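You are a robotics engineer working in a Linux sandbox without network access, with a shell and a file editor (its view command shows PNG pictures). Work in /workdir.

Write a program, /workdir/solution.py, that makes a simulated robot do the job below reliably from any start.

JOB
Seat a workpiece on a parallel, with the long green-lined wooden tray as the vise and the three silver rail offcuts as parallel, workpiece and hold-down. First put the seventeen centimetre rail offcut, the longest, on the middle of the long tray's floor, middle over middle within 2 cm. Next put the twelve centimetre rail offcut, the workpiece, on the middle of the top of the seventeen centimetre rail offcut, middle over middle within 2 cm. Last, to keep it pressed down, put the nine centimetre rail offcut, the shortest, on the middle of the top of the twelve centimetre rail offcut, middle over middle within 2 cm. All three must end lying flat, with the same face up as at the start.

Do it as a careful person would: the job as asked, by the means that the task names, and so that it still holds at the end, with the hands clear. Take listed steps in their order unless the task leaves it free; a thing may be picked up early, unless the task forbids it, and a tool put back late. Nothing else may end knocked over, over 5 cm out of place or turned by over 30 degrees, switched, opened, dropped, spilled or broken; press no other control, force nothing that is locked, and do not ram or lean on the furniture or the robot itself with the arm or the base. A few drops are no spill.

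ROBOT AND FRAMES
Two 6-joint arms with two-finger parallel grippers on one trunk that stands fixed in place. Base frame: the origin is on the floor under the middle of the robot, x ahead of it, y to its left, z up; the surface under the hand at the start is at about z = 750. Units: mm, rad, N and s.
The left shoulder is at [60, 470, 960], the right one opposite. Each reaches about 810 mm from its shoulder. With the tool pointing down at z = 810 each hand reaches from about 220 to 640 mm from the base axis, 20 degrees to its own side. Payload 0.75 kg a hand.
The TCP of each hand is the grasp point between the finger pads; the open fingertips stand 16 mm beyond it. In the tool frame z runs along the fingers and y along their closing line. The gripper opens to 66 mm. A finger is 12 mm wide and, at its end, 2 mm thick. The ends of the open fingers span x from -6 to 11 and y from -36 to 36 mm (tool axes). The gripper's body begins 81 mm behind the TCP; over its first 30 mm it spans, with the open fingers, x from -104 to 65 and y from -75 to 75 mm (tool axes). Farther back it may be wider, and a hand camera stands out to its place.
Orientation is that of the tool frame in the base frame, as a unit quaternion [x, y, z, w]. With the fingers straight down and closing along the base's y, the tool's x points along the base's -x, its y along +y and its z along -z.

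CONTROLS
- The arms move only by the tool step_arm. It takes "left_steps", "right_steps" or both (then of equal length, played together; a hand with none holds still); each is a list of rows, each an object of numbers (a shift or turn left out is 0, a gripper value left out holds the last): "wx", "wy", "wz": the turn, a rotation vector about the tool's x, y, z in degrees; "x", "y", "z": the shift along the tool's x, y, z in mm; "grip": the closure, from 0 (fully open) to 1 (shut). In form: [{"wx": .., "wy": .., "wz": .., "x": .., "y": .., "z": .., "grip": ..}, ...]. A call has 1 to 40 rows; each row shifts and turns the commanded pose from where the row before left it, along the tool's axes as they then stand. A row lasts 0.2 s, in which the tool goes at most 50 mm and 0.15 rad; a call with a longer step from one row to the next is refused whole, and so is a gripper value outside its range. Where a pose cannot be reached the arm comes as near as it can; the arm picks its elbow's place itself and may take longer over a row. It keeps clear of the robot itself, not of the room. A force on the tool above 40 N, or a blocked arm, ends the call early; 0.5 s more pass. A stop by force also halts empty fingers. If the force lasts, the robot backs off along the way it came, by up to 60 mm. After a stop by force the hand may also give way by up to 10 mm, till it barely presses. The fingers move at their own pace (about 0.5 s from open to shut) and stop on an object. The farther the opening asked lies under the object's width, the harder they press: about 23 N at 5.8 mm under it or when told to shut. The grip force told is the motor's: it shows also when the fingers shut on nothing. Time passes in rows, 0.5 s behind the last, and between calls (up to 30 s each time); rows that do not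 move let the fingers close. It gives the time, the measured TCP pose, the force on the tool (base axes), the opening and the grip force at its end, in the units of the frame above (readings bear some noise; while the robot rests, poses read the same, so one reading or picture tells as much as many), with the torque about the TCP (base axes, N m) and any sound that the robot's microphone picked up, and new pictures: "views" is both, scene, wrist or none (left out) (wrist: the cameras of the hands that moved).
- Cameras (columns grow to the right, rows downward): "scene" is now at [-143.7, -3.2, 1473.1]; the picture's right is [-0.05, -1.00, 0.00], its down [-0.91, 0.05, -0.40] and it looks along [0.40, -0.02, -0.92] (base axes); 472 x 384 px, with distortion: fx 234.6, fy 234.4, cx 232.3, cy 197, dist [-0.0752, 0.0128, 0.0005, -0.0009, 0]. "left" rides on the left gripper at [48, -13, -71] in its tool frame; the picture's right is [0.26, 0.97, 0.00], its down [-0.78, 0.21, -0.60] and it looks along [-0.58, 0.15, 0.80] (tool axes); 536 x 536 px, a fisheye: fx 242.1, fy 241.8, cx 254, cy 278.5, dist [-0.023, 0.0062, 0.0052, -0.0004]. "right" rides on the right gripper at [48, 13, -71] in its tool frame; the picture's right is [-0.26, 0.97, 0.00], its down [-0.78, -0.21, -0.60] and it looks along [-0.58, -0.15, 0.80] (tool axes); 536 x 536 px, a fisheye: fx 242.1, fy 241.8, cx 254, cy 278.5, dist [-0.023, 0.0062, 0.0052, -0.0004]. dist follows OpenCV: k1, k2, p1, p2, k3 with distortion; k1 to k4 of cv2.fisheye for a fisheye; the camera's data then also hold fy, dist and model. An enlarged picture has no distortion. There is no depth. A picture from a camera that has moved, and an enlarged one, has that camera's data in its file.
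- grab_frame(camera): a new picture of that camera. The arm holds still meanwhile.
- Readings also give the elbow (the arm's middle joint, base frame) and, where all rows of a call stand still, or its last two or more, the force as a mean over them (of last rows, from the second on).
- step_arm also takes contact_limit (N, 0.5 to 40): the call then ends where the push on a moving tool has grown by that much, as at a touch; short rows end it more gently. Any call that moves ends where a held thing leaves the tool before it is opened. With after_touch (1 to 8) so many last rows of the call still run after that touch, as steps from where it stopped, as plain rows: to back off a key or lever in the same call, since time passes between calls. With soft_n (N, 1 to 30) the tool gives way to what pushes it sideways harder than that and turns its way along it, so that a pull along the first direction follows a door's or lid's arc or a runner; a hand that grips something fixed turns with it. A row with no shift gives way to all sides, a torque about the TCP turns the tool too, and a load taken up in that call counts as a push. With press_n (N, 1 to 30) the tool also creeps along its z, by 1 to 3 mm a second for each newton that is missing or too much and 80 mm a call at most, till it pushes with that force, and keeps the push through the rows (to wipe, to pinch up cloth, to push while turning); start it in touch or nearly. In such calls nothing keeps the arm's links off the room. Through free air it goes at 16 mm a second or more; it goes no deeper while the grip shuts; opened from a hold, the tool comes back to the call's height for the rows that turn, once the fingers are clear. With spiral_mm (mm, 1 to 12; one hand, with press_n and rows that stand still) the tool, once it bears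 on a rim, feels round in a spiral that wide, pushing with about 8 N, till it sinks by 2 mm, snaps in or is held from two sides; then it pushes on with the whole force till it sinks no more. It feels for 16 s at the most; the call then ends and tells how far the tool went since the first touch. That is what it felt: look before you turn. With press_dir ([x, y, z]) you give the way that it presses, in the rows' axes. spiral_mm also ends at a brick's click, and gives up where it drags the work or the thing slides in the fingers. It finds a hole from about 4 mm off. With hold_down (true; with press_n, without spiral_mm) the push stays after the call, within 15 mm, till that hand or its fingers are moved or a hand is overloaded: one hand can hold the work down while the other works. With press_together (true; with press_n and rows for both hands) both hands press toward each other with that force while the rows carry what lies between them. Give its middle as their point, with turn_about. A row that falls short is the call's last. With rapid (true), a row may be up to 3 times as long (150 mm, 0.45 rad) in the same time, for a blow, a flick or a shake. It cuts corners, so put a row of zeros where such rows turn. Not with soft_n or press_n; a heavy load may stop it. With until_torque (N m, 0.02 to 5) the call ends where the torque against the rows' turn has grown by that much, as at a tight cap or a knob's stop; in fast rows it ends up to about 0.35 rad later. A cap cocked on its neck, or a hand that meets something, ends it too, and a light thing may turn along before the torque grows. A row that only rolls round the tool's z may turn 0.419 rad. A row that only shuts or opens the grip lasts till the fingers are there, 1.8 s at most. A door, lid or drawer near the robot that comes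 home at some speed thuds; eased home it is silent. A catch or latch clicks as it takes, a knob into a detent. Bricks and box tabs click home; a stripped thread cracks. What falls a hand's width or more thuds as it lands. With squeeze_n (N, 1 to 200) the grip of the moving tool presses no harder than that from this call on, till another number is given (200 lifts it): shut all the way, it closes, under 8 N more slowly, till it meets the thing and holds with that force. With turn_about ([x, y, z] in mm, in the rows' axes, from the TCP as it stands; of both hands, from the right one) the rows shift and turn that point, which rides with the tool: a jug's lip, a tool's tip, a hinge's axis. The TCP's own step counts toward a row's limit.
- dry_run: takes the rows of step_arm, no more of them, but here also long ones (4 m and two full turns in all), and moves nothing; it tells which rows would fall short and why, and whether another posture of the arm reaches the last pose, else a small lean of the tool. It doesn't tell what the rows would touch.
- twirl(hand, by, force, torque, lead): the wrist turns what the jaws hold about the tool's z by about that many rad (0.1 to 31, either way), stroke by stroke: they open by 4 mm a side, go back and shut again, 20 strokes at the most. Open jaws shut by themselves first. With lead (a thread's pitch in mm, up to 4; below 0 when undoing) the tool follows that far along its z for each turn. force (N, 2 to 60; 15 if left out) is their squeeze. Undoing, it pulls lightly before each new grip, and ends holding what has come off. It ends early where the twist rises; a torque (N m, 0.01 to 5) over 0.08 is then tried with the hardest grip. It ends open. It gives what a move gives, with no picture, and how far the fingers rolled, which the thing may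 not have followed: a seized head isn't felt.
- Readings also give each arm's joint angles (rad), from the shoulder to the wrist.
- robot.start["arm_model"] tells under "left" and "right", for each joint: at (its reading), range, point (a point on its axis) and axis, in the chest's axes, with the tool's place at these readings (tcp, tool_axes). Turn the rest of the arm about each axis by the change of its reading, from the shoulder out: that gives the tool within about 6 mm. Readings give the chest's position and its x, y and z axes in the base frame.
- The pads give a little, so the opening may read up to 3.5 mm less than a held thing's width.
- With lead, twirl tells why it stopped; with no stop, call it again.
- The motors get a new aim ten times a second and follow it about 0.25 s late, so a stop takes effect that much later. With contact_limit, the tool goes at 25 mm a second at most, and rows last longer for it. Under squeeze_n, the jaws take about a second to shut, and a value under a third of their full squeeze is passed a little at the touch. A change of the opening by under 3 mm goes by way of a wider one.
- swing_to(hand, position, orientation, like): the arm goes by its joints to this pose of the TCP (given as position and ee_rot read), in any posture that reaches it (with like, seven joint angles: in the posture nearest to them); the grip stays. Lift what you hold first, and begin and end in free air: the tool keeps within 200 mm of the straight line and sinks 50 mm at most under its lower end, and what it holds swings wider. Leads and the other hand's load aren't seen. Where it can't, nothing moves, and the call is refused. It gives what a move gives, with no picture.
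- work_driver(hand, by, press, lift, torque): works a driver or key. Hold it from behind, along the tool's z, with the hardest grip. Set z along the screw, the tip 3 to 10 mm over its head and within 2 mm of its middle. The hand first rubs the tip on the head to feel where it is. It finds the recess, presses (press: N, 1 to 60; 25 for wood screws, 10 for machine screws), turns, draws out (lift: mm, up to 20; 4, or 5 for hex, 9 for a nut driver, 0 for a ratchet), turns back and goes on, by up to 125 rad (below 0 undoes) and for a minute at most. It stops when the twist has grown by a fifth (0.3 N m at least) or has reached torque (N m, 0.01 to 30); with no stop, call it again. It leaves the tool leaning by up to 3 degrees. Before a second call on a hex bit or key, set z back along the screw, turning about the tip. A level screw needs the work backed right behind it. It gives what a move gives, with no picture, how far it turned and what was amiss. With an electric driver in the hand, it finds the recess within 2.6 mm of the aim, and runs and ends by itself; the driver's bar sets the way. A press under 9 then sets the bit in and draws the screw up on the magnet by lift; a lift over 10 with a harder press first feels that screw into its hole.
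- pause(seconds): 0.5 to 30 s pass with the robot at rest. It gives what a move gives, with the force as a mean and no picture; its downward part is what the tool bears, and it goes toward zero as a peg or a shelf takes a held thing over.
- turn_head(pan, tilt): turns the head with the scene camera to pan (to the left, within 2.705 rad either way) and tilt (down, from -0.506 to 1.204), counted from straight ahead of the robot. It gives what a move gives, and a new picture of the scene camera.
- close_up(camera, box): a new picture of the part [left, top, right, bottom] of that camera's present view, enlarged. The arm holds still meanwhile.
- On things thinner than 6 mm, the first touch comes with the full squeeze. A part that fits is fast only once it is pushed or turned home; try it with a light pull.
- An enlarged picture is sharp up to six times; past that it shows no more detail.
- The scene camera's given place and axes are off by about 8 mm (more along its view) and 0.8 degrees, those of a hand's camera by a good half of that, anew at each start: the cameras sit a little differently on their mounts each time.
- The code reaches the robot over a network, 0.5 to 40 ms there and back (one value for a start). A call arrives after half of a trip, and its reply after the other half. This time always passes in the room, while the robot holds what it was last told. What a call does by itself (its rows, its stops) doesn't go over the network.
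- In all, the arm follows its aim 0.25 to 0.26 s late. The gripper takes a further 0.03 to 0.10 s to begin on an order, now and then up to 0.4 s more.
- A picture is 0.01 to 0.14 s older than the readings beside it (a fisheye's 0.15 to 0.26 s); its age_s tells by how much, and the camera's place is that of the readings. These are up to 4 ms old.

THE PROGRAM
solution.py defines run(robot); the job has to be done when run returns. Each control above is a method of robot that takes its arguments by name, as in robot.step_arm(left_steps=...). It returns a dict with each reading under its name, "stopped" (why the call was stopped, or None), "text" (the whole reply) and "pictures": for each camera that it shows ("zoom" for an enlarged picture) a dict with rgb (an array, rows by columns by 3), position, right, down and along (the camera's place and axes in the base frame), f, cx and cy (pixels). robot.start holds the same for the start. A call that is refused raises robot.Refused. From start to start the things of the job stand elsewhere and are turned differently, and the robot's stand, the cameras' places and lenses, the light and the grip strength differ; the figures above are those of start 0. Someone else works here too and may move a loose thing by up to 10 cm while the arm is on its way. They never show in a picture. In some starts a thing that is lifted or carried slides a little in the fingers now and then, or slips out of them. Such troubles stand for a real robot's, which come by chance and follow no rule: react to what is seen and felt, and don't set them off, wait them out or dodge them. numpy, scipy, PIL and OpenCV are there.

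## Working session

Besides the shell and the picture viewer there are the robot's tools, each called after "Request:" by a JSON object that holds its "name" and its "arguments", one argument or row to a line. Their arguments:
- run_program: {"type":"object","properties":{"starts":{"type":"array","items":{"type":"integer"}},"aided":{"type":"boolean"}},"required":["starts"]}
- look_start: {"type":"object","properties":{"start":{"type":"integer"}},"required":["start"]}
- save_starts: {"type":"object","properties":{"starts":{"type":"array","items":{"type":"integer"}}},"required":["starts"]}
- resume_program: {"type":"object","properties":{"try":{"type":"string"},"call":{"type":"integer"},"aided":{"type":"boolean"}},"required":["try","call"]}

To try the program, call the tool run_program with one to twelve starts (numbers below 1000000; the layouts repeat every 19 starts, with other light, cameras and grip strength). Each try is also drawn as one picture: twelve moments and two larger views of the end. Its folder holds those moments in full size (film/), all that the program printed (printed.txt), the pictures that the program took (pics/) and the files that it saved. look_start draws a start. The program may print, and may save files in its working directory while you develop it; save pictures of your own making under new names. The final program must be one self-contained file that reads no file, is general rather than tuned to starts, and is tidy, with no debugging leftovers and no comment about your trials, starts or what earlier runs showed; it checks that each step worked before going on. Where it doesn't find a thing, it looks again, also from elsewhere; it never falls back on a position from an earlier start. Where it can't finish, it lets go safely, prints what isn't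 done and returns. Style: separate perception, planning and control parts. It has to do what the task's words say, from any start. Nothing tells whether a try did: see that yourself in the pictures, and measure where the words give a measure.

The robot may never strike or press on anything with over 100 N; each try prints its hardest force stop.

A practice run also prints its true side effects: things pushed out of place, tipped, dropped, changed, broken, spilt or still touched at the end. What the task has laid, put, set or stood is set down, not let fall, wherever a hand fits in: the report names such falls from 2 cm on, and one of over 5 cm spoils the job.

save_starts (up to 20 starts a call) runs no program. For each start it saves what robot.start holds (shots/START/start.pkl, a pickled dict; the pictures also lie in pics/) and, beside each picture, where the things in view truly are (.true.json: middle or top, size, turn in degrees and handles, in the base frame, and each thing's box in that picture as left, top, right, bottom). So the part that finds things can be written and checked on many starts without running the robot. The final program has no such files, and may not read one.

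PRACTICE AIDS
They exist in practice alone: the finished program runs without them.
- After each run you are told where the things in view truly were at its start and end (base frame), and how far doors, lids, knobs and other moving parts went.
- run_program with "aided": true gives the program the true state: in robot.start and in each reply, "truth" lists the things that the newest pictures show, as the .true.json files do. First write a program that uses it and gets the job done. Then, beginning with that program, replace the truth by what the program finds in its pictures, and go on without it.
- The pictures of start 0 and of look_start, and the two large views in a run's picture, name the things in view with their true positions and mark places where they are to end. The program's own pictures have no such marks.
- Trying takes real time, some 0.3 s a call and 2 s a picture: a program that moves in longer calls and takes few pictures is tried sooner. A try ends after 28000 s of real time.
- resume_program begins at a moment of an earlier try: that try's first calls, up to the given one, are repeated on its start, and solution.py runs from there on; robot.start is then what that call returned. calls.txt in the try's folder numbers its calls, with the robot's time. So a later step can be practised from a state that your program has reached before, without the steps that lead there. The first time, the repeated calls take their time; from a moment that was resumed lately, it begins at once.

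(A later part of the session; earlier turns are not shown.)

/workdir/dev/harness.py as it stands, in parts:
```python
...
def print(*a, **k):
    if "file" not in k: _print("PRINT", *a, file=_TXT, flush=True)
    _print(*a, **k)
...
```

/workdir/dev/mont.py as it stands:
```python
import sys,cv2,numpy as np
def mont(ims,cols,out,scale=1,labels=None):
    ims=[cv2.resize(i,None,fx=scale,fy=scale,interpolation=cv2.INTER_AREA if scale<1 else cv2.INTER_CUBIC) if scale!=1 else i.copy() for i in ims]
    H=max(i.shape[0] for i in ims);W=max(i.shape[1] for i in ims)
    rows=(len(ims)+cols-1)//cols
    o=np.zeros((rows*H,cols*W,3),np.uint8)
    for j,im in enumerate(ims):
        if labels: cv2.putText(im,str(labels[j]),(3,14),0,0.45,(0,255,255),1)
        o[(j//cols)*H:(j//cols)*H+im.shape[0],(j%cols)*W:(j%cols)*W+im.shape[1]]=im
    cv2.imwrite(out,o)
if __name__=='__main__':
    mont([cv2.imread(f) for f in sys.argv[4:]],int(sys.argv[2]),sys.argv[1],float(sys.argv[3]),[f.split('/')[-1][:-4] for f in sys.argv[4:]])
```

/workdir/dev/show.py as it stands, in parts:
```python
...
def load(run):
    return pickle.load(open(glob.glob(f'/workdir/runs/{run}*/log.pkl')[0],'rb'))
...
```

```bash
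cd /workdir && grep -v '^   dry' runs/012_start16/trace.txt | cut -c1-175 | head -150
```

```text
   c2 l jaws 40.0 -> 40.0 at [ 300.8  399.9 1024.6]
   c4 r jaws 40.0 -> 40.0 at [ 301.2 -399.5 1024.3]
  #1 tray [344.8 -53.  761.2] h89.3 p0.0 si0.83/1.00 en1.00/1.00 
  #1 find [170, 120, 90] 90 [393.5 164.  778.9] h-0.3 p0.0 true [382.0, 171.0, 763.0] -90.0
  #2 find [170, 120] 120 [ 293.4 -375.6  770.8] h-1.2 p-0.0 true [283.0, -377.0, 763.0] -90.0
  #3 find [170] 
   c9 t14 l at [278.4 -16.7 994.7] err [ 1.5 -1.2  2.3] dq [-2  1 -9  0  0 -5] fr [-30  21   0   7] w40.0 el0.94 F19 
  #4 fingers [ 3.  -0.2 -4. ]
  #4 find [170] 170 [201.9 -29.7 765.5] h91.5 p4.8 true [206.0, -70.0, 763.0] 0.0
   c11 l jaws 40.0 -> 40.0 at [ 298.5  399.1 1028.6]
   c12 t22 r at [365.  -19.8 931.2] err [-1.2  1.8  1.2] dq [ 3 -1 -1  2 -3  3] fr [-28  21  -5   8] w40.0 el0.90 F24 
  #5 fingers [ 5.2  3.6 -2.2]
  #5 tray [325.3 -48.4 755. ] h95.3 p0.0 tilt [-0.3  2.9] rise 0.9 si1.00/1.00 en1.00/0.78 true [330.0, -50.0, 758.0] 0.0
   c14 t25 r at [214.8   5.  932.3] err [ 1.3 -1.5  2.3] dq [-2 -5  1 -4  4  1] fr [-25  19  -6   8] w40.0 el1.22 F22 
  #6 find [170] 170 [204.8 -65.2 762.9] h95.9 p1.9 true [206.0, -70.0, 763.0] 0.0
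PLAN 170 right pitch 0 lean -30 [204.8 -65.2 762.9] h-84.1 p0.0 -> [241.6 -61.4 762.9] h-84.1 p0.0
   c40 t33 r at [268.6 -61.1 871.3] err [ 0.5  0.6 -1.2] dq [ 0  6 -7 -2  3 -1] fr [-28  17  -4   8] w40.0 el1.30 F4 
   c41 t35 r at [240.5 -65.  825.2] err [-0.2 -0.5  0.3] dq [ 0  1 -2 -1  5  2] fr [-28  17  -3   9] w40.0 el1.45 F6 
  #7 trackL 170 [205.9 -60.4 755.3] h-84.6 p-1.8 d [-4.6  1.6 -7.7] si1.00/1.0 sl0.98/1.0 fr1.00/1.0 ba1.00/1.0 true [206.0, -70.0, 763.0] 0.0
   c43 t37 r at [227.9 -62.6 795.1] err [-0.4 -1.3  1.2] dq [ -2  -7   9   4  -3 -12] fr [-26  18  -5   8] w40.0 el1.49 F5 
   c44 t39 r at [229.5 -60.9 795.2] err [1.2 0.4 1.3] dq [-1 -3  0 -1 -2 -6] fr [-25  18  -5   8] w40.0 el1.48 F16 
   c45 t40 r at [228.7 -60.4 794.1] err [0.4 0.9 0.2] dq [ 0 -1  0  1 -5 -4] fr [-25  18  -5   8] w40.0 el1.49 F16 
  #8 trackL 170 [205.2 -59.6 754.4] h-83.5 p-0.8 d [-0.9 -0.6 -0.8] si0.70/1.0 sl0.79/1.0 fr1.00/1.0 ba1.00/1.0 true [206.0, -70.0, 763.0] 0.0
   c47 t43 r at [214.1 -61.6 769.6] err [0.4 0.1 0.7] dq [-1 -5  5  1 -7  1] fr [-24  18  -6   8] w39.6 el1.52 F8 
  #9 trackL 170 [204.4 -73.1 751.9] h-85.3 p-3.7 d [13.3 -2.3 -2.6] si0.65/1.0 sl0.71/1.0 fr1.00/1.0 ba0.12/1.0 true [206.0, -70.0, 763.0] 0.0
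PRINT Setback: the fingers are not around the rail's middle.
   c49 t47 r at [304.2 -52.3 924.4] err [ 1.5  0.3 -0.6] dq [-2  2 -2 -1 -3 -2] fr [-24  18  -6   8] w40.1 el1.04 F22 feel
   c50 r jaws 40.0 -> 40.1 at [ 296.  -394.6 1028.1]
  #11 tray [344.5 -52.9 761.7] h89.4 p0.0 si0.84/1.00 en1.00/1.00 true [330.0, -50.0, 758.0] 0.0
  #11 find [170, 120, 90] 90 [393.5 164.  778.9] h-0.3 p0.0 true [382.0, 171.0, 763.0] -90.0
  #12 find [170, 120] 120 [ 293.5 -375.6  770.6] h-1.2 p-0.0 true [283.0, -377.0, 763.0] -90.0
  #13 find [170] 
   c55 t57 l at [274.2 -17.4 994.1] err [-2.7 -1.9  1.7] dq [  6   9 -21   1  18  11] fr [-36  20  13   6] w40.0 el0.91 F23 
  #14 find [170] 170 [202.1 -29.9 765.5] h91.6 p4.5 true [206.0, -70.0, 763.0] 0.0
   c57 l jaws 40.0 -> 40.0 at [ 297.9  398.8 1029.3]
   c58 t64 r at [364.5 -21.2 929.4] err [-1.4  0.3 -0.6] dq [2 0 2 2 1 5] fr [-24  18  -7   8] w40.1 el0.92 F24 
  #15 tray [323.4 -49.1 755. ] h95.4 p0.0 tilt [-0.2  3.5] rise -0.2 si1.00/0.97 en1.00/0.83 true [330.0, -50.0, 758.0] 0.0
   c60 t67 r at [215.    4.8 929.5] err [ 1.3 -1.4 -0.5] dq [ -4  -7  13   2 -11   0] fr [-21  17 -13   6] w40.1 el1.23 F22 
  #16 find [170] 170 [203.1 -65.  762.2] h95.9 p2.2 true [206.0, -70.0, 763.0] 0.0
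PLAN 170 right pitch 0 lean -30 [203.1 -65.  762.5] h-84.1 p0.0 -> [239.9 -61.2 762.5] h-84.1 p0.0
   c86 t75 r at [266.2 -60.9 871.5] err [-0.1  0.5 -0.6] dq [ 2  5 -6 -4  4 -4] fr [-22  16 -11   6] w40.1 el1.31 F7 
   c87 t77 r at [239.2 -64.1 824.6] err [0.2 0.2 0.1] dq [-1  0 -1  1  0 -9] fr [-22  16 -11   7] w40.1 el1.46 F6 
  #17 trackL 170 [205.4 -60.4 754.7] h-84.8 p-2.1 d [-4.3  2.7 -7.8] si0.99/1.0 sl0.98/1.0 fr1.00/1.0 ba1.00/1.0 true [206.0, -70.0, 763.0] 0.0
   c89 t79 r at [226.5 -60.2 793.1] err [-1.3  1.2 -0.2] dq [ 4  2 -2  1  0  1] fr [-23  16 -10   7] w40.1 el1.49 F6 
   c90 t81 r at [228.4 -61.6 792. ] err [ 0.5 -0.2 -1.3] dq [-2  2  1  4 -3  2] fr [-23  16 -10   7] w40.1 el1.49 F5 
   c91 t82 r at [227.1 -62.1 791.1] err [-0.7 -0.7 -2.2] dq [ 2  3  3 -4 -4  5] fr [-23  16 -10   7] w40.1 el1.49 F7 
  #18 trackL 170 [205.1 -59.8 754. ] h-83.8 p-1.4 d [-0.7 -0.2 -0.6] si0.72/1.0 sl0.83/1.0 fr1.00/1.0 ba1.00/1.0 true [206.0, -70.0, 763.0] 0.0
   c93 t84 r at [229.  -58.8 792.9] err [1.4 1.6 0.2] dq [-1  2 -6  1 -1 -1] fr [-23  15  -9   6] w40.1 el1.47 F16 
   c94 t86 r at [228.4 -59.4 792.2] err [ 0.8  0.9 -0.5] dq [-1  4 -5  1  1 -1] fr [-23  15  -8   6] w40.1 el1.48 F5 
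   c95 t87 r at [228.2 -59.9 792.3] err [ 0.6  0.4 -0.4] dq [-1  3 -5  0  3  0] fr [-25  16  -7   6] w40.1 el1.48 F13 
  #19 trackL 170 [205.2 -60.2 754. ] h-83.9 p-1.5 d [ 0.4  0.1 -0. ] si0.77/1.0 sl0.77/1.0 fr1.00/1.0 ba1.00/1.0 true [206.0, -70.0, 763.0] 0.0
   c97 t90 r at [213.9 -62.2 769.4] err [0.2 0.1 1. ] dq [ 0 -1 -2 -1  4  1] fr [-24  16  -7   6] w40.1 el1.53 F6 
  #20 trackL 170 [204.6 -72.1 751.6] h-85.3 p-3.8 d [11.8 -1.9 -2.4] si0.60/1.0 sl0.77/1.0 fr1.00/1.0 ba0.12/1.0 true [206.0, -70.0, 763.0] 0.0
PRINT Setback: the fingers are not around the rail's middle.
   c99 t94 r at [304.4 -51.5 925.7] err [0.8 0.7 0.7] dq [  1   4 -11  -5   6   6] fr [-24  16  -7   6] w40.1 el1.01 F21 feel
   c100 r jaws 40.0 -> 40.1 at [ 295.8 -395.1 1027.1]
  #22 tray [344.7 -53.  761.4] h89.3 p0.0 si0.81/1.00 en1.00/1.00 true [330.0, -50.0, 758.0] 0.0
  #22 find [170, 120, 90] 90 [393.4 164.  778.9] h-0.3 p0.0 true [382.0, 171.0, 763.0] -90.0
  #23 find [170, 120] 120 [ 293.4 -375.6  770.7] h-1.2 p-0.0 true [283.0, -377.0, 763.0] -90.0
  #24 find [170] 
   c105 t104 l at [275.6 -14.  993.2] err [-1.3  1.5  0.9] dq [  0 -16  25   3 -17  -3] fr [-24  21  -3   7] w40.0 el0.95 F23 
  #25 find [170] 170 [202.  -30.1 765.2] h91.6 p4.7 true [206.0, -70.0, 763.0] 0.0
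   c107 l jaws 40.0 -> 40.0 at [ 297.7  398.8 1028.7]
   c108 t111 r at [366.1 -23.2 931.1] err [-0.  -1.6  1.1] dq [ -2 -12  17   0 -11   3] fr [-16  17 -17   8] w40.1 el0.94 F21 
  #26 tray [323.  -48.9 755. ] h95.5 p0.0 tilt [-0.1  3.6] rise -0.3 si1.00/0.95 en1.00/0.86 true [330.0, -50.0, 758.0] 0.0
   c110 t114 r at [213.2   6.1 926.4] err [-0.5  0.  -3.7] dq [ 0  5  5  1 -6 -1] fr [-18  18 -19   7] w40.1 el1.22 F23 
  #27 find [170] 170 [202.8 -64.4 761.9] h95.9 p2.4 true [206.0, -70.0, 763.0] 0.0
   c132 r jaws 40.0 -> 40.1 at [ 297.9 -395.1 1026.8]
  #29 tray [344.6 -53.  761.5] h89.3 p0.0 si0.83/1.00 en1.00/1.00 true [330.0, -50.0, 758.0] 0.0
PLAN 170 right pitch 0 lean 25 [202.8 -64.4 762.5] h95.9 p0.0 -> [235.7 -61.  762.5] h95.9 p0.0
   c149 t126 r at [255.9 -52.9 875.9] err [0.8 3.1 0.1] dq [  3   8 -16  -4   4   3] fr [-25  17 -10   6] w40.1 el1.29 F17 
   c150 t128 r at [232.6 -58.3 827.7] err [0.6 0.1 1.7] dq [-4 -2 -1  6  3 -1] fr [-23  17  -9   6] w40.1 el1.43 F7 
  #32 trackL 170 [201.8 -71.2 758.5] h95.5 p2.0 d [-6.7  1.8 -4. ] si1.00/1.0 sl1.00/1.0 fr1.00/1.0 ba1.00/1.0 true [206.0, -70.0, 763.0] 0.0
   c152 t130 r at [219.5 -66.3 796.4] err [-0.1  0.2 -1.1] dq [-1  1  2  3 -5 -6] fr [-24  17 -10   6] w40.1 el1.52 F5 
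  #33 trackL 170 [200.9 -71.5 758.2] h95.6 p2.5 d [-0.2  0.9 -0.3] si0.99/1.0 sl1.00/1.0 fr1.00/1.0 ba1.00/1.0 true [206.0, -70.0, 763.0] 0.0
   c154 t133 r at [207.4 -68.2 774.1] err [ 0.6 -0.3  2.3] dq [-1 -8  5 -1 -2  2] fr [-21  17 -11   5] w40.1 el1.56 F5 
  #34 trackL 170 None d None si0.91/1.0 sl0.96/1.0 fr0.00/1.0 ba0.00/1.0 true [206.0, -70.0, 763.0] 0.0
  #34 find [170] 
PRINT Setback: the rail is no longer under the hand.
   c156 t138 r at [278.9 -61.6 925.2] err [2.2 0.4 0.1] dq [ -2   8 -14  -3   9  -3] fr [-21  17 -11   5] w40.1 el1.18 F7 feel
   c157 r jaws 40.0 -> 40.1 at [ 295.9 -394.5 1026.9]
  #36 tray [344.7 -53.  761.4] h89.3 p0.0 si0.83/1.00 en1.00/1.00 true [330.0, -50.0, 758.0] 0.0
  #36 find [170, 120, 90] 90 [393.5 164.  778.9] h-0.3 p0.0 true [382.0, 171.0, 763.0] -90.0
  #37 find [170, 120] 120 [ 293.5 -375.7  770.6] h-1.2 p-0.0 true [283.0, -377.0, 763.0] -90.0
  #38 find [170] 
   c162 t147 l at [278.3 -12.3 991. ] err [ 1.4  3.2 -1.4] dq [ -5 -10  21   0 -10  -2] fr [-17  21 -17   8] w40.0 el0.95 F25 
  #39 find [170] 170 [202.4 -30.6 765.5] h91.6 p4.8 true [206.0, -70.0, 763.0] 0.0
   c164 l jaws 40.0 -> 40.0 at [ 298.5  398.1 1028.7]
   c165 t154 r at [367.4 -23.1 930.4] err [ 1.3 -1.5  0.4] dq [-2 -3  5 -3 -2 -2] fr [-19  18 -14   6] w40.1 el0.93 F17 
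  #40 tray [323.4 -49.2 755. ] h95.5 p0.0 tilt [-0.1  3.5] rise -0.4 si1.00/0.95 en1.00/0.84 true [330.0, -50.0, 758.0] 0.0
   c167 t157 r at [210.2   6.2 929. ] err [-4.   0.7 -1. ] dq [ 7  3 -2  2  5  7] fr [-20  19 -13   6] w40.1 el1.22 F23 
  #41 find [170] 170 [203.1 -63.7 761.9] h95.9 p2.4 true [206.0, -70.0, 763.0] 0.0
PLAN 170 right pitch 0 lean -30 [203.1 -63.7 762.5] h-84.1 p0.0 -> [239.9 -59.9 762.5] h-84.1 p0.0
   c193 t166 r at [267.7 -59.9 871.8] err [ 1.4  0.2 -0.4] dq [-3  5 -6  1  3 -7] fr [-22  18 -11   7] w40.1 el1.30 F6 
   c194 t167 r at [240.3 -63.2 825.3] err [ 1.3 -0.2  0.8] dq [-3 -1 -1  0  0  1] fr [-22  18 -11   7] w40.1 el1.45 F5 
  #42 trackL 170 [205.5 -60.3 754.6] h-84.7 p-2.2 d [-3.1  2.7 -7.9] si0.99/1.0 sl0.96/1.0 fr1.00/1.0 ba1.00/1.0 true [206.0, -70.0, 763.0] 0.0
   c196 t170 r at [229.5 -61.  792.5] err [ 1.5  0.3 -0.8] dq [-3  3 -3  2 -1 -1] fr [-22  18 -10   7] w40.1 el1.49 F6 
   c197 t171 r at [228.2 -60.5 792.7] err [ 0.3  0.8 -0.6] dq [-1  3 -4  2  1  2] fr [-24  18 -10   7] w40.1 el1.49 F16 
  #43 trackL 170 [205.2 -59.8 754. ] h-83.9 p-1.5 d [-0.5 -0.2 -0.6] si0.76/1.0 sl0.80/1.0 fr1.00/1.0 ba1.00/1.0 true [206.0, -70.0, 763.0] 0.0
   c199 t174 r at [213.7 -60.8 768.8] err [-0.1  1.1  0.5] dq [ 1  3 -7  0  6  7] fr [-24  18  -8   7] w40.1 el1.52 F6 
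  #44 trackL 170 [204.6 -70.6 751.4] h-85.1 p-3.6 d [10.7 -1.7 -2.6] si0.59/1.0 sl0.78/1.0 fr1.00/1.0 ba0.12/1.0 true [206.0, -70.0, 763.0] 0.0
PRINT Setback: the fingers are not around the rail's middle.
   c201 t178 r at [303.8 -49.6 924.9] err [ 0.2  1.3 -0.2] dq [  2  -5   7  -1 -13  -5] fr [-24  18  -8   7] w40.1 el1.02 F21 feel
   c202 r jaws 40.0 -> 40.1 at [ 296.1 -394.9 1026.9]
  #46 tray [344.7 -53.  761.2] h89.3 p0.0 si0.83/1.00 en1.00/1.00 true [330.0, -50.0, 758.0] 0.0
  #46 find [170, 120, 90] 90 [393.5 164.  778.9] h-0.3 p0.0 true [382.0, 171.0, 763.0] -90.0
  #47 find [170, 120] 120 [ 293.4 -375.6  770.7] h-1.2 p-0.0 true [283.0, -377.0, 763.0] -90.0
  #48 find [170] 
   c207 t188 l at [277.6 -15.3 991. ] err [ 0.7  0.2 -1.4] dq [-1  7 -7  0  7 -4] fr [-22  21 -12   7] w40.0 el0.92 F17 
  #49 find [170] 170 [202.3 -30.6 765.7] h91.6 p4.6 true [206.0, -70.0, 763.0] 0.0
   c209 l jaws 40.0 -> 40.0 at [ 298.7  398.2 1029. ]
   c210 t196 r at [366.  -20.8 933.1] err [-0.2  0.9  3.2] dq [  0 -10   8   3 -10   0] fr [-17  18 -13   8] w40.1 el0.93 F23 
  #50 tray [323.3 -48.9 755. ] h95.4 p0.0 tilt [-0.1  3.6] rise -0.5 si1.00/0.96 en1.00/0.86 true [330.0, -50.0, 758.0] 0.0
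   c212 t198 r at [212.8   6.5 927.8] err [-1.2  0.9 -2.2] dq [  4  11 -11  -3  10   2] fr [-22  21  -8  10] w40.1 el1.21 F22 
  #51 find [170] 
   c214 t201 r at [214.5   6.8 995.4] err [0.6 1.3 5.5] dq [  0  -4 -11  -1   4   0] fr [-21  21  -5   8] w40.1 el1.05 F6 
  #52 find [170] 170 [201.9 -63.6 763.4] h95.3 p3.2 true [206.0, -70.0, 763.0] 0.0
   c240 r jaws 40.0 -> 40.1 at [ 296.3 -394.4 1027. ]
  #54 tray [344.7 -53.  761.4] h89.3 p0.0 si0.83/1.00 en1.00/1.00 true [330.0, -50.0, 758.0] 0.0
PLAN 170 right pitch 0 lean 30 [201.9 -63.6 763.4] h95.3 p0.0 -> [234.8 -60.6 763.4] h95.3 p0.0
   c258 t214 r at [266.  -54.9 868.5] err [ 1.4 -0.2 -4.5] dq [ -3   7   3   1 -10  -4] fr [-27  20  -6   9] w40.1 el1.22 F19 
   c259 t215 r at [237.3 -58.9 823.9] err [ 0.1 -1.6 -1.5] dq [-2 -1  8  0 -5 -2] fr [-26  20 -10   7] w40.1 el1.37 F6 
  #57 trackL 170 [201.4 -72.  757.7] h95.2 p2.1 d [-8.3  1.3 -5.7] si1.00/1.0 sl1.00/1.0 fr1.00/1.0 ba1.00/1.0 true [206.0, -70.0, 763.0] 0.0
   c261 t218 r at [223.9 -66.1 795.7] err [ 0.6  0.9 -0.6] dq [ 0  5 -8 -1  4  1] fr [-28  20  -7   8] w40.1 el1.45 F6 
  #58 trackL 170 [201.1 -72.4 757.6] h95.3 p2.7 d [-0.3  0.4 -0.1] si1.00/1.0 sl1.00/1.0 fr1.00/1.0 ba1.00/1.0 true [206.0, -70.0, 763.0] 0.0
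   c263 t221 r at [209.  -68.7 771.8] err [-0.  -0.1 -0.2] dq [ 0  3 -5  0  6  2] fr [-29  19  -6   8] w39.7 el1.50 F7 
  #59 trackL 170 [200.3 -68.6 756.8] h95.8 p2.0 d [ 3.9  0.4 -0.8] si0.88/1.0 sl1.00/1.0 fr1.00/1.0 ba0.00/0.0 true [206.0, -70.0, 763.0] 0.0
   c265 r jaws 0 -> 31.8 at [208.5 -68.3 772.2]
   c266 t225 r at [238.5 -60.5 779.7] err [-2.9  4.8  5.5] dq [ 7 -8 -6 11  5  3] fr [-26  20  -5   8] w24.7 el1.39 F18 
   c267 t226 r at [238.7 -60.7 779.7] err [-2.6  4.6  5.5] dq [ 6 -8 -5 11  5  5] fr [-24  20  -4   8] w24.7 el1.39 F13 
   c268 t228 r at [238.9 -61.  779.6] err [-2.4  4.3  5.4] dq [ 5 -8 -4 11  4  4] fr [-22  20  -3   8] w24.7 el1.39 F19 
   c269 r jaws 40.0 -> 37.4 at [239.6 -63.1 777.8]
   c270 t231 r at [263.3 -66.9 803.6] err [ 6.3 -5.3 -4.2] dq [ -9   2   7 -21 -11  -3] fr [-22  20  -3   8] w39.7 el1.34 F7 feel
   c271 t233 r at [291.3 -69.3 838.7] err [ 5.7 -4.7 -5. ] dq [ -8   4   6 -19 -10   0] fr [-22  20  -3   8] w39.7 el1.23 F8 feel
   c272 t235 r at [324.2 -71.4 880.5] err [ 7.8 -5.2 -4.5] dq [-11   5   3 -21  -9  -7] fr [-22  20  -3   8] w39.7 el1.05 F21 feel
   c273 t238 r at [253.8 -27.  927.8] err [ 4.  -1.3 -2.2] dq [ -3   8  -5 -15   4 -11] fr [-26  22  -2   9] w39.7 el1.32 F20 
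  #60 find [170] 170 [230.6 -57.9 763. ] h97.3 p-3.1 true [238.0, -64.0, 763.0] 1.0
PLAN 170 right pitch 0 lean 10 [230.6 -57.9 763. ] h97.3 p0.0 -> [263.3 -53.7 763. ] h97.3 p0.0
   c285 t242 r at [252.9 -54.5 878.9] err [ 1.9 -2.3 -3.3] dq [-9  4  5  7 -3  4] fr [-27  22  -3   8] w39.7 el1.44 F6 
   c286 t244 r at [239.3 -52.4 826.3] err [-2.3  1.1 -1.7] dq [ 6  2  3 -1 -7  1] fr [-28  21  -4   8] w39.7 el1.52 F7 
  #61 trackL 170 [232.7 -60.4 760.9] h97.8 p0.4 d [-2.8 -1.7 -2.1] si0.96/1.0 sl1.00/1.0 fr1.00/1.0 ba1.00/1.0 true [238.0, -64.0, 763.0] 1.0
   c288 t246 r at [240.3 -57.2 797.9] err [ 1.4 -0.6 -1.4] dq [-3  2  2  0 -5 -2] fr [-28  21  -4   8] w39.7 el1.56 F6 
   c289 t248 r at [237.2 -56.8 797.5] err [-1.8 -0.2 -1.8] dq [ 4  3  2 -1 -2  0] fr [-28  21  -4   8] w39.7 el1.56 F4 
   c290 t249 r at [239.1 -57.2 797.7] err [ 0.1 -0.6 -1.6] dq [ 0  5 -2 -1  3 -1] fr [-28  21  -4   8] w39.7 el1.55 F13 
  #62 trackL 170 [232.5 -61.2 760.6] h97.9 p1.0 d [-0.8  0.3 -0.4] si0.98/1.0 sl1.00/1.0 fr1.00/1.0 ba1.00/1.0 true [238.0, -64.0, 763.0] 1.0
   c292 t252 r at [232.9 -58.4 770.4] err [-1.1 -0.4 -1. ] dq [ 2  1  2  1 -1 -1] fr [-29  21  -4   8] w39.7 el1.58 F6 
  #63 trackL 170 [232.  -58.4 760.7] h98.1 p0.8 d [2.8 0.1 0.2] si0.99/1.0 sl1.00/1.0 fr0.50/1.0 ba0.00/0.0 true [238.0, -64.0, 763.0] 1.0
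   c294 r jaws 0 -> 24.6 at [232.5 -58.5 770.1]
   c295 t256 r at [265.7 -55.  772.1] err [ 0.5 -0.7  0. ] dq [  3  -1   2 -12  -1   9] fr [-28  21  -5   8] w24.6 el1.48 F17 
   c296 r jaws 40.0 -> 39.4 at [265.5 -53.7 773. ]
```

```bash
cd /workdir && grep -v '^   dry' runs/012_start16/trace.txt | cut -c1-175 | sed -n 150,260p; cat dev/show.py
```

```text
   c296 r jaws 40.0 -> 39.4 at [265.5 -53.7 773. ]
   c297 t260 r at [273.6 -53.2 805.4] err [ 2.9 -0.4  2.4] dq [ -5  -6   1  -3  -3 -12] fr [-28  21  -5   8] w39.8 el1.46 F8 feel
   c298 t261 r at [282.7 -52.3 847.1] err [ 2.6 -0.   1.7] dq [-4  0 -7 -3  5  3] fr [-28  21  -5   8] w39.8 el1.40 F8 feel
   c299 t263 r at [292.2 -54.1 886.6] err [ 3.3 -2.7  1.7] dq [-6 -6  4 -7 -1 -6] fr [-28  21  -5   8] w39.8 el1.33 F8 feel
   c300 t266 r at [280.6 -20.3 932.6] err [ 0.6 -0.8  2.6] dq [-1 -6  2 -2  1  3] fr [-26  20  -5   8] w39.8 el1.22 F7 
  #64 find [170] 170 [265.1 -53.7 762.7] h96.4 p-3.7 true [271.0, -60.0, 763.0] 1.0
PLAN 170 right pitch 0 lean 0 [265.1 -53.7 762.7] h96.4 p0.0 -> [323.3 -48.9 767.5] h95.4 p0.0
   c303 t269 r at [265.  -51.7 881.3] err [ 0.2 -0.9  0.1] dq [-1  1 -2  0  6 -5] fr [-26  20  -4   8] w39.8 el1.49 F17 
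   c304 t271 r at [264.9 -49.5 826.1] err [ 0.1  1.2 -0.1] dq [ -1   6 -10   4   8  -3] fr [-28  19  -2   9] w39.8 el1.54 F6 
  #65 trackL 170 [265.  -55.4 762.1] h97.5 p0.2 d [-1.7  0.3 -0.6] si0.96/1.0 sl1.00/1.0 fr1.00/1.0 ba1.00/1.0 true [271.0, -60.0, 763.0] 1.0
   c306 t274 r at [265.1 -52.  799.9] err [0.5 0.4 1.3] dq [ 0 -4  2 -2 -3  2] fr [-27  20  -3   9] w39.8 el1.58 F6 
  #66 trackL 170 [264.7 -55.5 761.4] h97.7 p0.7 d [-0.   0.3 -0.6] si0.94/1.0 sl1.00/1.0 fr1.00/1.0 ba1.00/1.0 true [271.0, -60.0, 763.0] 1.0
   c308 t276 r at [263.9 -52.7 772. ] err [-0.4 -0.2  2.1] dq [-1 -8  6  4 -4 -6] fr [-25  20  -4   8] w39.3 el1.59 F7 
  #67 trackL 170 [264.7 -54.5 761.3] h97.9 p0.6 d [ 1.  -0.2 -0.1] si1.00/0.9 sl0.99/1.0 fr1.00/1.0 ba0.00/0.0 true [271.0, -60.0, 763.0] 1.0
   c310 r jaws 0 -> 25.0 at [263.5 -53.1 771. ]
   c311 t280 r at [263.  -53.6 790. ] err [-0.5 -0.5 -1. ] dq [ 0  1  2  1 -1  3] fr [-25  20  -4   8] w25.0 el1.59 F11 feel
   c312 t282 r at [263.1 -53.1 813.3] err [-0.4  0.  -0.9] dq [ 0  3 -3  2  3  1] fr [-26  21  -3   8] w25.0 el1.58 F10 
  #68 trackH 170 [264.  -50.4 802.7] h97.7 p0.4 d [ 3.9 -0.1 -1.3] si0.81/0.7 sl0.97/1.0 fr1.00/1.0 ba0.00/0.0 true [270.0, -59.0, 805.0] 1.0
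     held [-2.3 -1.1 11. ] h0.1 p0.1
   c314 t287 r at [324.8 -73.  814.4] err [ 0.5 -1.8 -1.1] dq [-4 -1  7  2 -5 -3] fr [-26  21  -4   9] w25.0 el1.51 F15 
  #69 trackH 170 [325.4 -71.9 800.7] h95.3 p0.3 d [-1.4  0.5 -2.7] si0.72/0.7 sl1.00/1.0 fr1.00/1.0 ba0.00/0.0 true [331.0, -79.0, 803.0] -1.0
     held [-0.9 -0.6 13.7] h0.2 p0.3
  #69 tray None si0.00/0.46 en0.21/0.30 true [362.0, -50.0, 758.0] -1.0
  #69 tray [353.7 -43.5 755. ] h95.2 p0.0 tilt [0.1 2.8] rise -0.4 si1.00/0.43 en1.00/0.38 true [362.0, -50.0, 758.0] -1.0
   c316 t290 r at [352.4 -45.2 816.2] err [-0.9 -0.8 -2. ] dq [ -1  -2  11   6 -11  -5] fr [-25  21  -7   9] w25.0 el1.27 F19 
   c317 t292 r at [352.8 -47.6 787.5] err [-0.4 -3.3 -4.8] dq [-1  4 10 -6 -6 10] fr [-26  21  -9   9] w25.0 el1.29 F8 
   c318 t293 r at [354.4 -44.3 793.5] err [1.1 0.1 1.3] dq [-1  2 -9 -2 10  1] fr [-27  21  -7   8] w25.0 el1.27 F16 
  #70 trackH 170 [355.1 -44.2 780.4] h95.2 p-0.1 d [-1.  -0.   0.3] si0.75/0.6 sl1.00/1.0 fr1.00/1.0 ba0.00/0.0 true [360.0, -50.0, 782.0] -1.0 TILT1
     held [ 0.  -0.6 13.4] h0.1 p0.4
  #70 tray [357.4 -47.  755. ] h94.9 p0.0 tilt [0.1 2.8] rise -0.3 si1.00/0.44 en1.00/0.12 true [362.0, -50.0, 758.0] -1.0
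   c320 t296 r at [355.7 -46.9 791.8] err [-1.1  0.1 -0.1] dq [ 2 -1  2 -1  0  2] fr [-27  21  -8   8] w25.0 el1.28 F21 
  #71 trackH 170 [356.6 -47.7 779. ] h95.0 p0.0 d [-0.6 -0.2  0.5] si0.78/0.7 sl1.00/1.0 fr1.00/1.0 ba0.00/0.0 true [362.0, -52.0, 781.0] -2.0 TILT1
     held [ 0.7 -0.7 12.9] h0.0 p0.5
  #71 tray [357.2 -47.5 755. ] h95.0 p0.0 tilt [0.1 2.8] rise -0.2 si1.00/0.42 en1.00/0.11 true [362.0, -50.0, 758.0] -1.0
   c322 t298 r at [354.7 -48.5 782.5] err [-1.7 -1.7 -1.9] dq [-1  0  7  5  0 -3] fr [-27  21  -8   8] w25.0 el1.28 F7 feel
   c323 t300 r at [357.5 -46.4 782.3] err [ 1.2  0.4 -0. ] dq [ 0  2 -4 -4  0  6] fr [-27  21  -8   8] w25.0 el1.27 F11 feel
   c324 t301 r at [357.3 -47.  781.1] err [ 1.  -0.2  0.7] dq [-2  1 -4  1  4  1] fr [-27  21  -8   8] w25.0 el1.27 F6 feel
   c325 t302 r at [356.6 -47.1 779.3] err [ 0.3 -0.2  1. ] dq [-1 -2  1  1  0 -1] fr [-27  21  -8   8] w25.0 el1.28 F6 feel
   c326 t304 r at [356.8 -46.3 778.8] err [0.5 0.6 2.5] dq [ 1 -6  3 -3 -3  1] fr [-27  21  -8   8] w25.0 el1.28 F10 feel
   c327 t305 r at [357.3 -45.6 778.9] err [1.  1.3 4.6] dq [ 1 -9  0 -3  0  0] fr [-27  21  -8   8] w25.0 el1.28 F12 feel
   c328 r jaws 54.0 -> 53.9 at [357.3 -44.9 775.3]
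   c329 t308 r at [357.9 -43.9 807.9] err [0.7 0.9 2.6] dq [-1 -6  2  1 -4  2] fr [-27  21  -8   8] w53.9 el1.26 F8 feel
   c330 t310 r at [358.4 -43.6 850. ] err [0.8 0.4 2.2] dq [ 0 -7  5 -4 -8 -4] fr [-27  21  -8   8] w53.9 el1.23 F9 feel
  #72 tray [357.9 -46.7 755. ] h94.7 p0.0 tilt [0.4 2.9] rise -0.4 si1.00/0.79 en1.00/0.81 true [362.0, -50.0, 758.0] -1.0
  #72 trackS 170 [358.6 -48.  767.4] h94.5 p-0.0 d [-1.3 -0.6 -0.1] si1.00/1.0 sl0.89/1.0 fr1.00/1.0 ba1.00/1.0 true [363.0, -51.0, 768.0] -2.0
   c332 t312 r at [357.4 -42.6 887.4] err [-0.6  1.3  2.4] dq [ 0 -3 -2  6  1  1] fr [-27  21  -8   8] w53.9 el1.19 F8 feel
   c333 t316 r at [ 327.6 -359.5  931.2] err [-1.   1.9  1.2] dq [ 6 -5  1  2  0  7] fr [-22  21  -8   8] w53.9 el2.18 F13 
  #73 find [120] 120 [ 279.2 -382.5  765.1] h6.4 p1.2 true [283.0, -377.0, 763.0] -90.0
PLAN 120 right pitch 10 lean 0 [ 279.2 -382.5  765.1] h-173.6 p0.0 -> [358.6 -48.  792.5] h94.5 p0.0
   c336 t325 r at [ 297.5 -382.2  880.6] err [ 1.3 -1.6 -1.8] dq [-6  5  2 -3 -8 -2] fr [-25  19  -9   8] w53.9 el2.31 F7 
   c337 t326 r at [ 286.7 -381.3  827.5] err [-0.2  0.4 -0.7] dq [ 3  5 -3 -2  3  3] fr [-28  19  -8   8] w53.9 el2.40 F7 
  #74 trackL 120 [ 289.1 -377.9  759.5] h-172.7 p1.0 d [-10.3  -3.4  -5.6] si1.00/1.0 sl0.98/1.0 fr1.00/1.0 ba1.00/1.0 true [283.0, -377.0, 763.0] -90.0
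   c339 t329 r at [ 290.5 -378.1  795. ] err [-1.5 -0.5 -0.9] dq [-2  5 -1  5  5 -5] fr [-30  18  -8   8] w53.9 el2.41 F7 
  #75 trackL 120 [ 289.  -377.6  758.9] h-172.6 p1.5 d [-0.  -0.4 -0.6] si0.98/1.0 sl0.98/1.0 fr1.00/1.0 ba1.00/1.0 true [283.0, -377.0, 763.0] -90.0
   c341 t332 r at [ 288.  -378.5  768.1] err [ 0.9 -0.7  0.2] dq [-4 -1 -1  0 -1 -3] fr [-30  18  -8   8] w53.9 el2.43 F7 
  #76 trackL 120 [ 289.1 -376.5  759.3] h-172.6 p0.9 d [-0.2 -1.1  0.4] si1.00/1.0 sl1.00/1.0 fr1.00/1.0 ba1.00/1.0 true [283.0, -377.0, 763.0] -90.0
   c343 r jaws 0 -> 24.7 at [ 287.5 -378.5  767.8]
   c344 t336 r at [ 290.2 -376.6  787.5] err [ 2.7  1.9 -0.3] dq [ 4  5 -8 -3 -3  3] fr [-30  18  -8   8] w24.7 el2.42 F12 feel
   c345 t337 r at [ 290.  -377.4  824.1] err [2.5 1.1 1.1] dq [ 0  1 -8  0  2 -4] fr [-30  18  -5   7] w24.7 el2.40 F12 
  #77 trackH 120 [ 291.6 -376.6  814. ] h-172.4 p2.6 d [ 0.3  1.2 -1.8] si0.81/0.6 sl0.91/1.0 fr1.00/1.0 ba1.00/1.0 true [285.0, -376.0, 818.0] -89.0 TILT1
     held [ 3.2 -0.6  9.9] h0.1 p-6.9
   c347 t344 r at [362.9 -92.8 827.5] err [ 1.4 -0.7  2.7] dq [-2 -4 -3 -4  7 -3] fr [-27  19  -4   7] w24.7 el1.55 F13 
  #78 trackH 120 None d None si0.28/0.6 sl0.76/1.0 fr0.86/0.9 ba1.00/1.0 true [369.0, -97.0, 821.0] 179.0 TILT3
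PRINT Setback: the rail does not sit in the fingers as it should.
   c350 t348 r at [363.1 -92.5 827.5] err [ 0.1 -0.1 -0.1] dq [0 0 0 0 0 0] fr [-27  19  -4   7] w24.7 el1.55 F10 feel
   c351 t352 r at [ 287.1 -378.6  822.7] err [-0.4 -0.1 -0.3] dq [-1 -1  3  2 -4 -2] fr [-26  18  -6   6] w24.7 el2.41 F12 
   c352 t355 r at [ 288.4 -379.6  789.2] err [ 0.9 -1.1 -0.6] dq [-5  3 -1 -1 -2 -4] fr [-28  18  -5   6] w24.7 el2.43 F6 
   c353 t357 r at [ 288.3 -378.2  771.9] err [0.8 0.3 0.1] dq [ 0  1 -3  0  2  0] fr [-28  18  -5   6] w24.7 el2.43 F6 feel
   c354 t358 r at [ 287.7 -378.5  769.5] err [ 0.2  0.  -0.3] dq [-2  1  0  3 -2 -4] fr [-28  18  -5   6] w24.7 el2.43 F5 feel
   c355 t360 r at [ 287.7 -378.5  768.2] err [ 0.2 -0.   0.4] dq [-2 -1  0  3  1 -4] fr [-28  18  -5   6] w24.7 el2.43 F7 feel
   c356 t361 r at [ 287.8 -378.4  767.8] err [0.3 0.1 2. ] dq [-1 -8  1  2  5 -3] fr [-28  18  -5   6] w24.7 el2.43 F15 feel
   c357 t362 r at [ 288.  -378.4  767.6] err [0.5 0.1 3.8] dq [ -1 -15   1   1  10  -1] fr [-28  18  -5   6] w24.7 el2.43 F26 feel
   c358 r jaws 40.0 -> 38.4 at [ 288.  -379.7  766.4]
   c359 t366 r at [ 294.8 -377.6  796.4] err [1.7 1.4 0. ] dq [ 1  3 -6  3  0  5] fr [-28  18  -5   6] w39.8 el2.40 F11 feel
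   c360 t367 r at [ 303.1 -376.1  836. ] err [ 1.6  0.6 -0.4] dq [ 0  6 -6  0  0  2] fr [-28  18  -5   6] w39.8 el2.34 F10 feel
   c361 t369 r at [ 311.9 -375.3  884.9] err [ 0.6 -0.2 -0.2] dq [ 0 -3  4 -3 -8  4] fr [-28  18  -5   6] w39.8 el2.26 F9 feel
   c362 t376 r at [371.1 -28.2 936.2] err [0.4 0.4 3.6] dq [-1 -6 -2  3  0 -5] fr [-23  18  -4   6] w39.8 el1.06 F21 
  #79 tray [355.  -46.1 755. ] h94.1 p0.0 tilt [0.2 3.8] rise -0.3 si1.00/1.00 en1.00/0.80 true [362.0, -50.0, 758.0] -1.0
  #79 trackS 120 None d None si0.07/1.0 sl0.95/1.0 fr1.00/1.0 ba0.00/1.0 true [284.0, -378.0, 763.0] -90.0
  #79 trackS 170 [356.  -47.4 767.7] h93.9 p-0.0 d [-1.4 -0.9  0.2] si1.00/1.0 sl0.89/1.0 fr1.00/1.0 ba1.00/1.0 true [363.0, -51.0, 768.0] -2.0
   c364 r jaws 40.0 -> 39.8 at [ 297.7 -394.8 1027.2]
PRINT Not done: the 120 mm rail is not seated.
PRINT Not done: the 90 mm rail is not seated.
import sys,time,pickle,glob
sys.path.insert(0,'/workdir/dev')
exec(''.join(open(f'/workdir/dev/{n}.py').read() for n in('p0_head','p1_perc','p2_plan','p3_ctrl')))
from mont import mont
np.set_printoptions(precision=1,suppress=True,linewidth=200)
def load(run):
    return pickle.load(open(glob.glob(f'/workdir/runs/{run}*/log.pkl')[0],'rb'))
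def view_of(e,u):
    v=View(e['picture']);v.pose=u['pose'];v.clear=np.unpackbits(u['clear'])[:v.light.size].reshape(v.light.shape).astype(np.float32);return v
def dots(im,v,edges,pose,S,col):
    for uv in v.project(carry(pose,edges.points)): cv2.circle(im,tuple(np.round((uv+.5)*S-.5).astype(int).tolist()),1,col,-1)
def picture(e,S=1.5):
    im=cv2.resize((255*(e['picture']['rgb'][...,::-1]/255)**0.7).astype(np.uint8),None,fx=S,fy=S,interpolation=cv2.INTER_CUBIC)
    for u in e['uses']:
        v=view_of(e,u);r=u['result']
        if u['kind']=='tray':
            P=u['guess'] if r is None else r
            dots(im,v,tray_edges(carry(inverse(P),v.pose[:3,3])),P,S,(0,0,255) if r is None else (0,255,255))
        elif u['kind']=='track':
            dots(im,v,rail_edges(u['length']),u['fit'],S,(0,0,255) if r is None else (255,0,0))
        else:
            for l,P in r.items(): dots(im,v,rail_edges(l),P,S,(255,0,255))
    if e['uses']:
        c,_=cv2.findContours(cv2.resize(v.clear,None,fx=S,fy=S,interpolation=cv2.INTER_NEAREST).astype(np.uint8),cv2.RETR_LIST,cv2.CHAIN_APPROX_NONE);cv2.drawContours(im,c,-1,(0,128,0),1)
    return im
if __name__=='__main__':
    L=load(sys.argv[1]);S=float(sys.argv[2]);n=[int(a) for a in sys.argv[3:]]
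    mont([picture(L[i],S) for i in n],min(len(n),max(1,int(1700/(536*S)))),'/workdir/dev/a.png',1,n)
```

```bash
cd /workdir && python dev/show.py runs/012_start16 1 7 8 9 34 59 63 2>&1 | tail -3
```

```text
    return pickle.load(open(glob.glob(f'/workdir/runs/{run}*/log.pkl')[0],'rb'))
                            ~~~~~~~~~~~~~~~~~~~~~~~~~~~~~~~~~~~~~~~~~~^^^
IndexError: list index out of range
```

```bash
cd /workdir && cat > dev/tr.py <<'E'
import sys,pickle,glob
L=pickle.load(open(glob.glob(f'/workdir/runs/{sys.argv[1]}*/log.pkl')[0],'rb'))
last={}
for i,e in enumerate(L):
    for u in e['uses'][:1]:
        for k in ('capture','seventeen','twelve','nine'):
            t=u['truth'].get(k)
            if t:
                v=(tuple(t['centre']),t.get('yaw'),t.get('tilt'))
                if v!=last.get(k) and (len(sys.argv)<3 or k in sys.argv[2:]): print(i,k,v)
                last[k]=v
E
python dev/tr.py 012_start16 capture; python dev/show.py 012_start16 1 7 8 9 34 59 63
```

```text
4 capture ((330.0, -50.0, 758.0), 0.0, 0)
60 capture ((337.0, -52.0, 758.0), 1.0, 0)
64 capture ((362.0, -50.0, 758.0), -1.0, 0)
```

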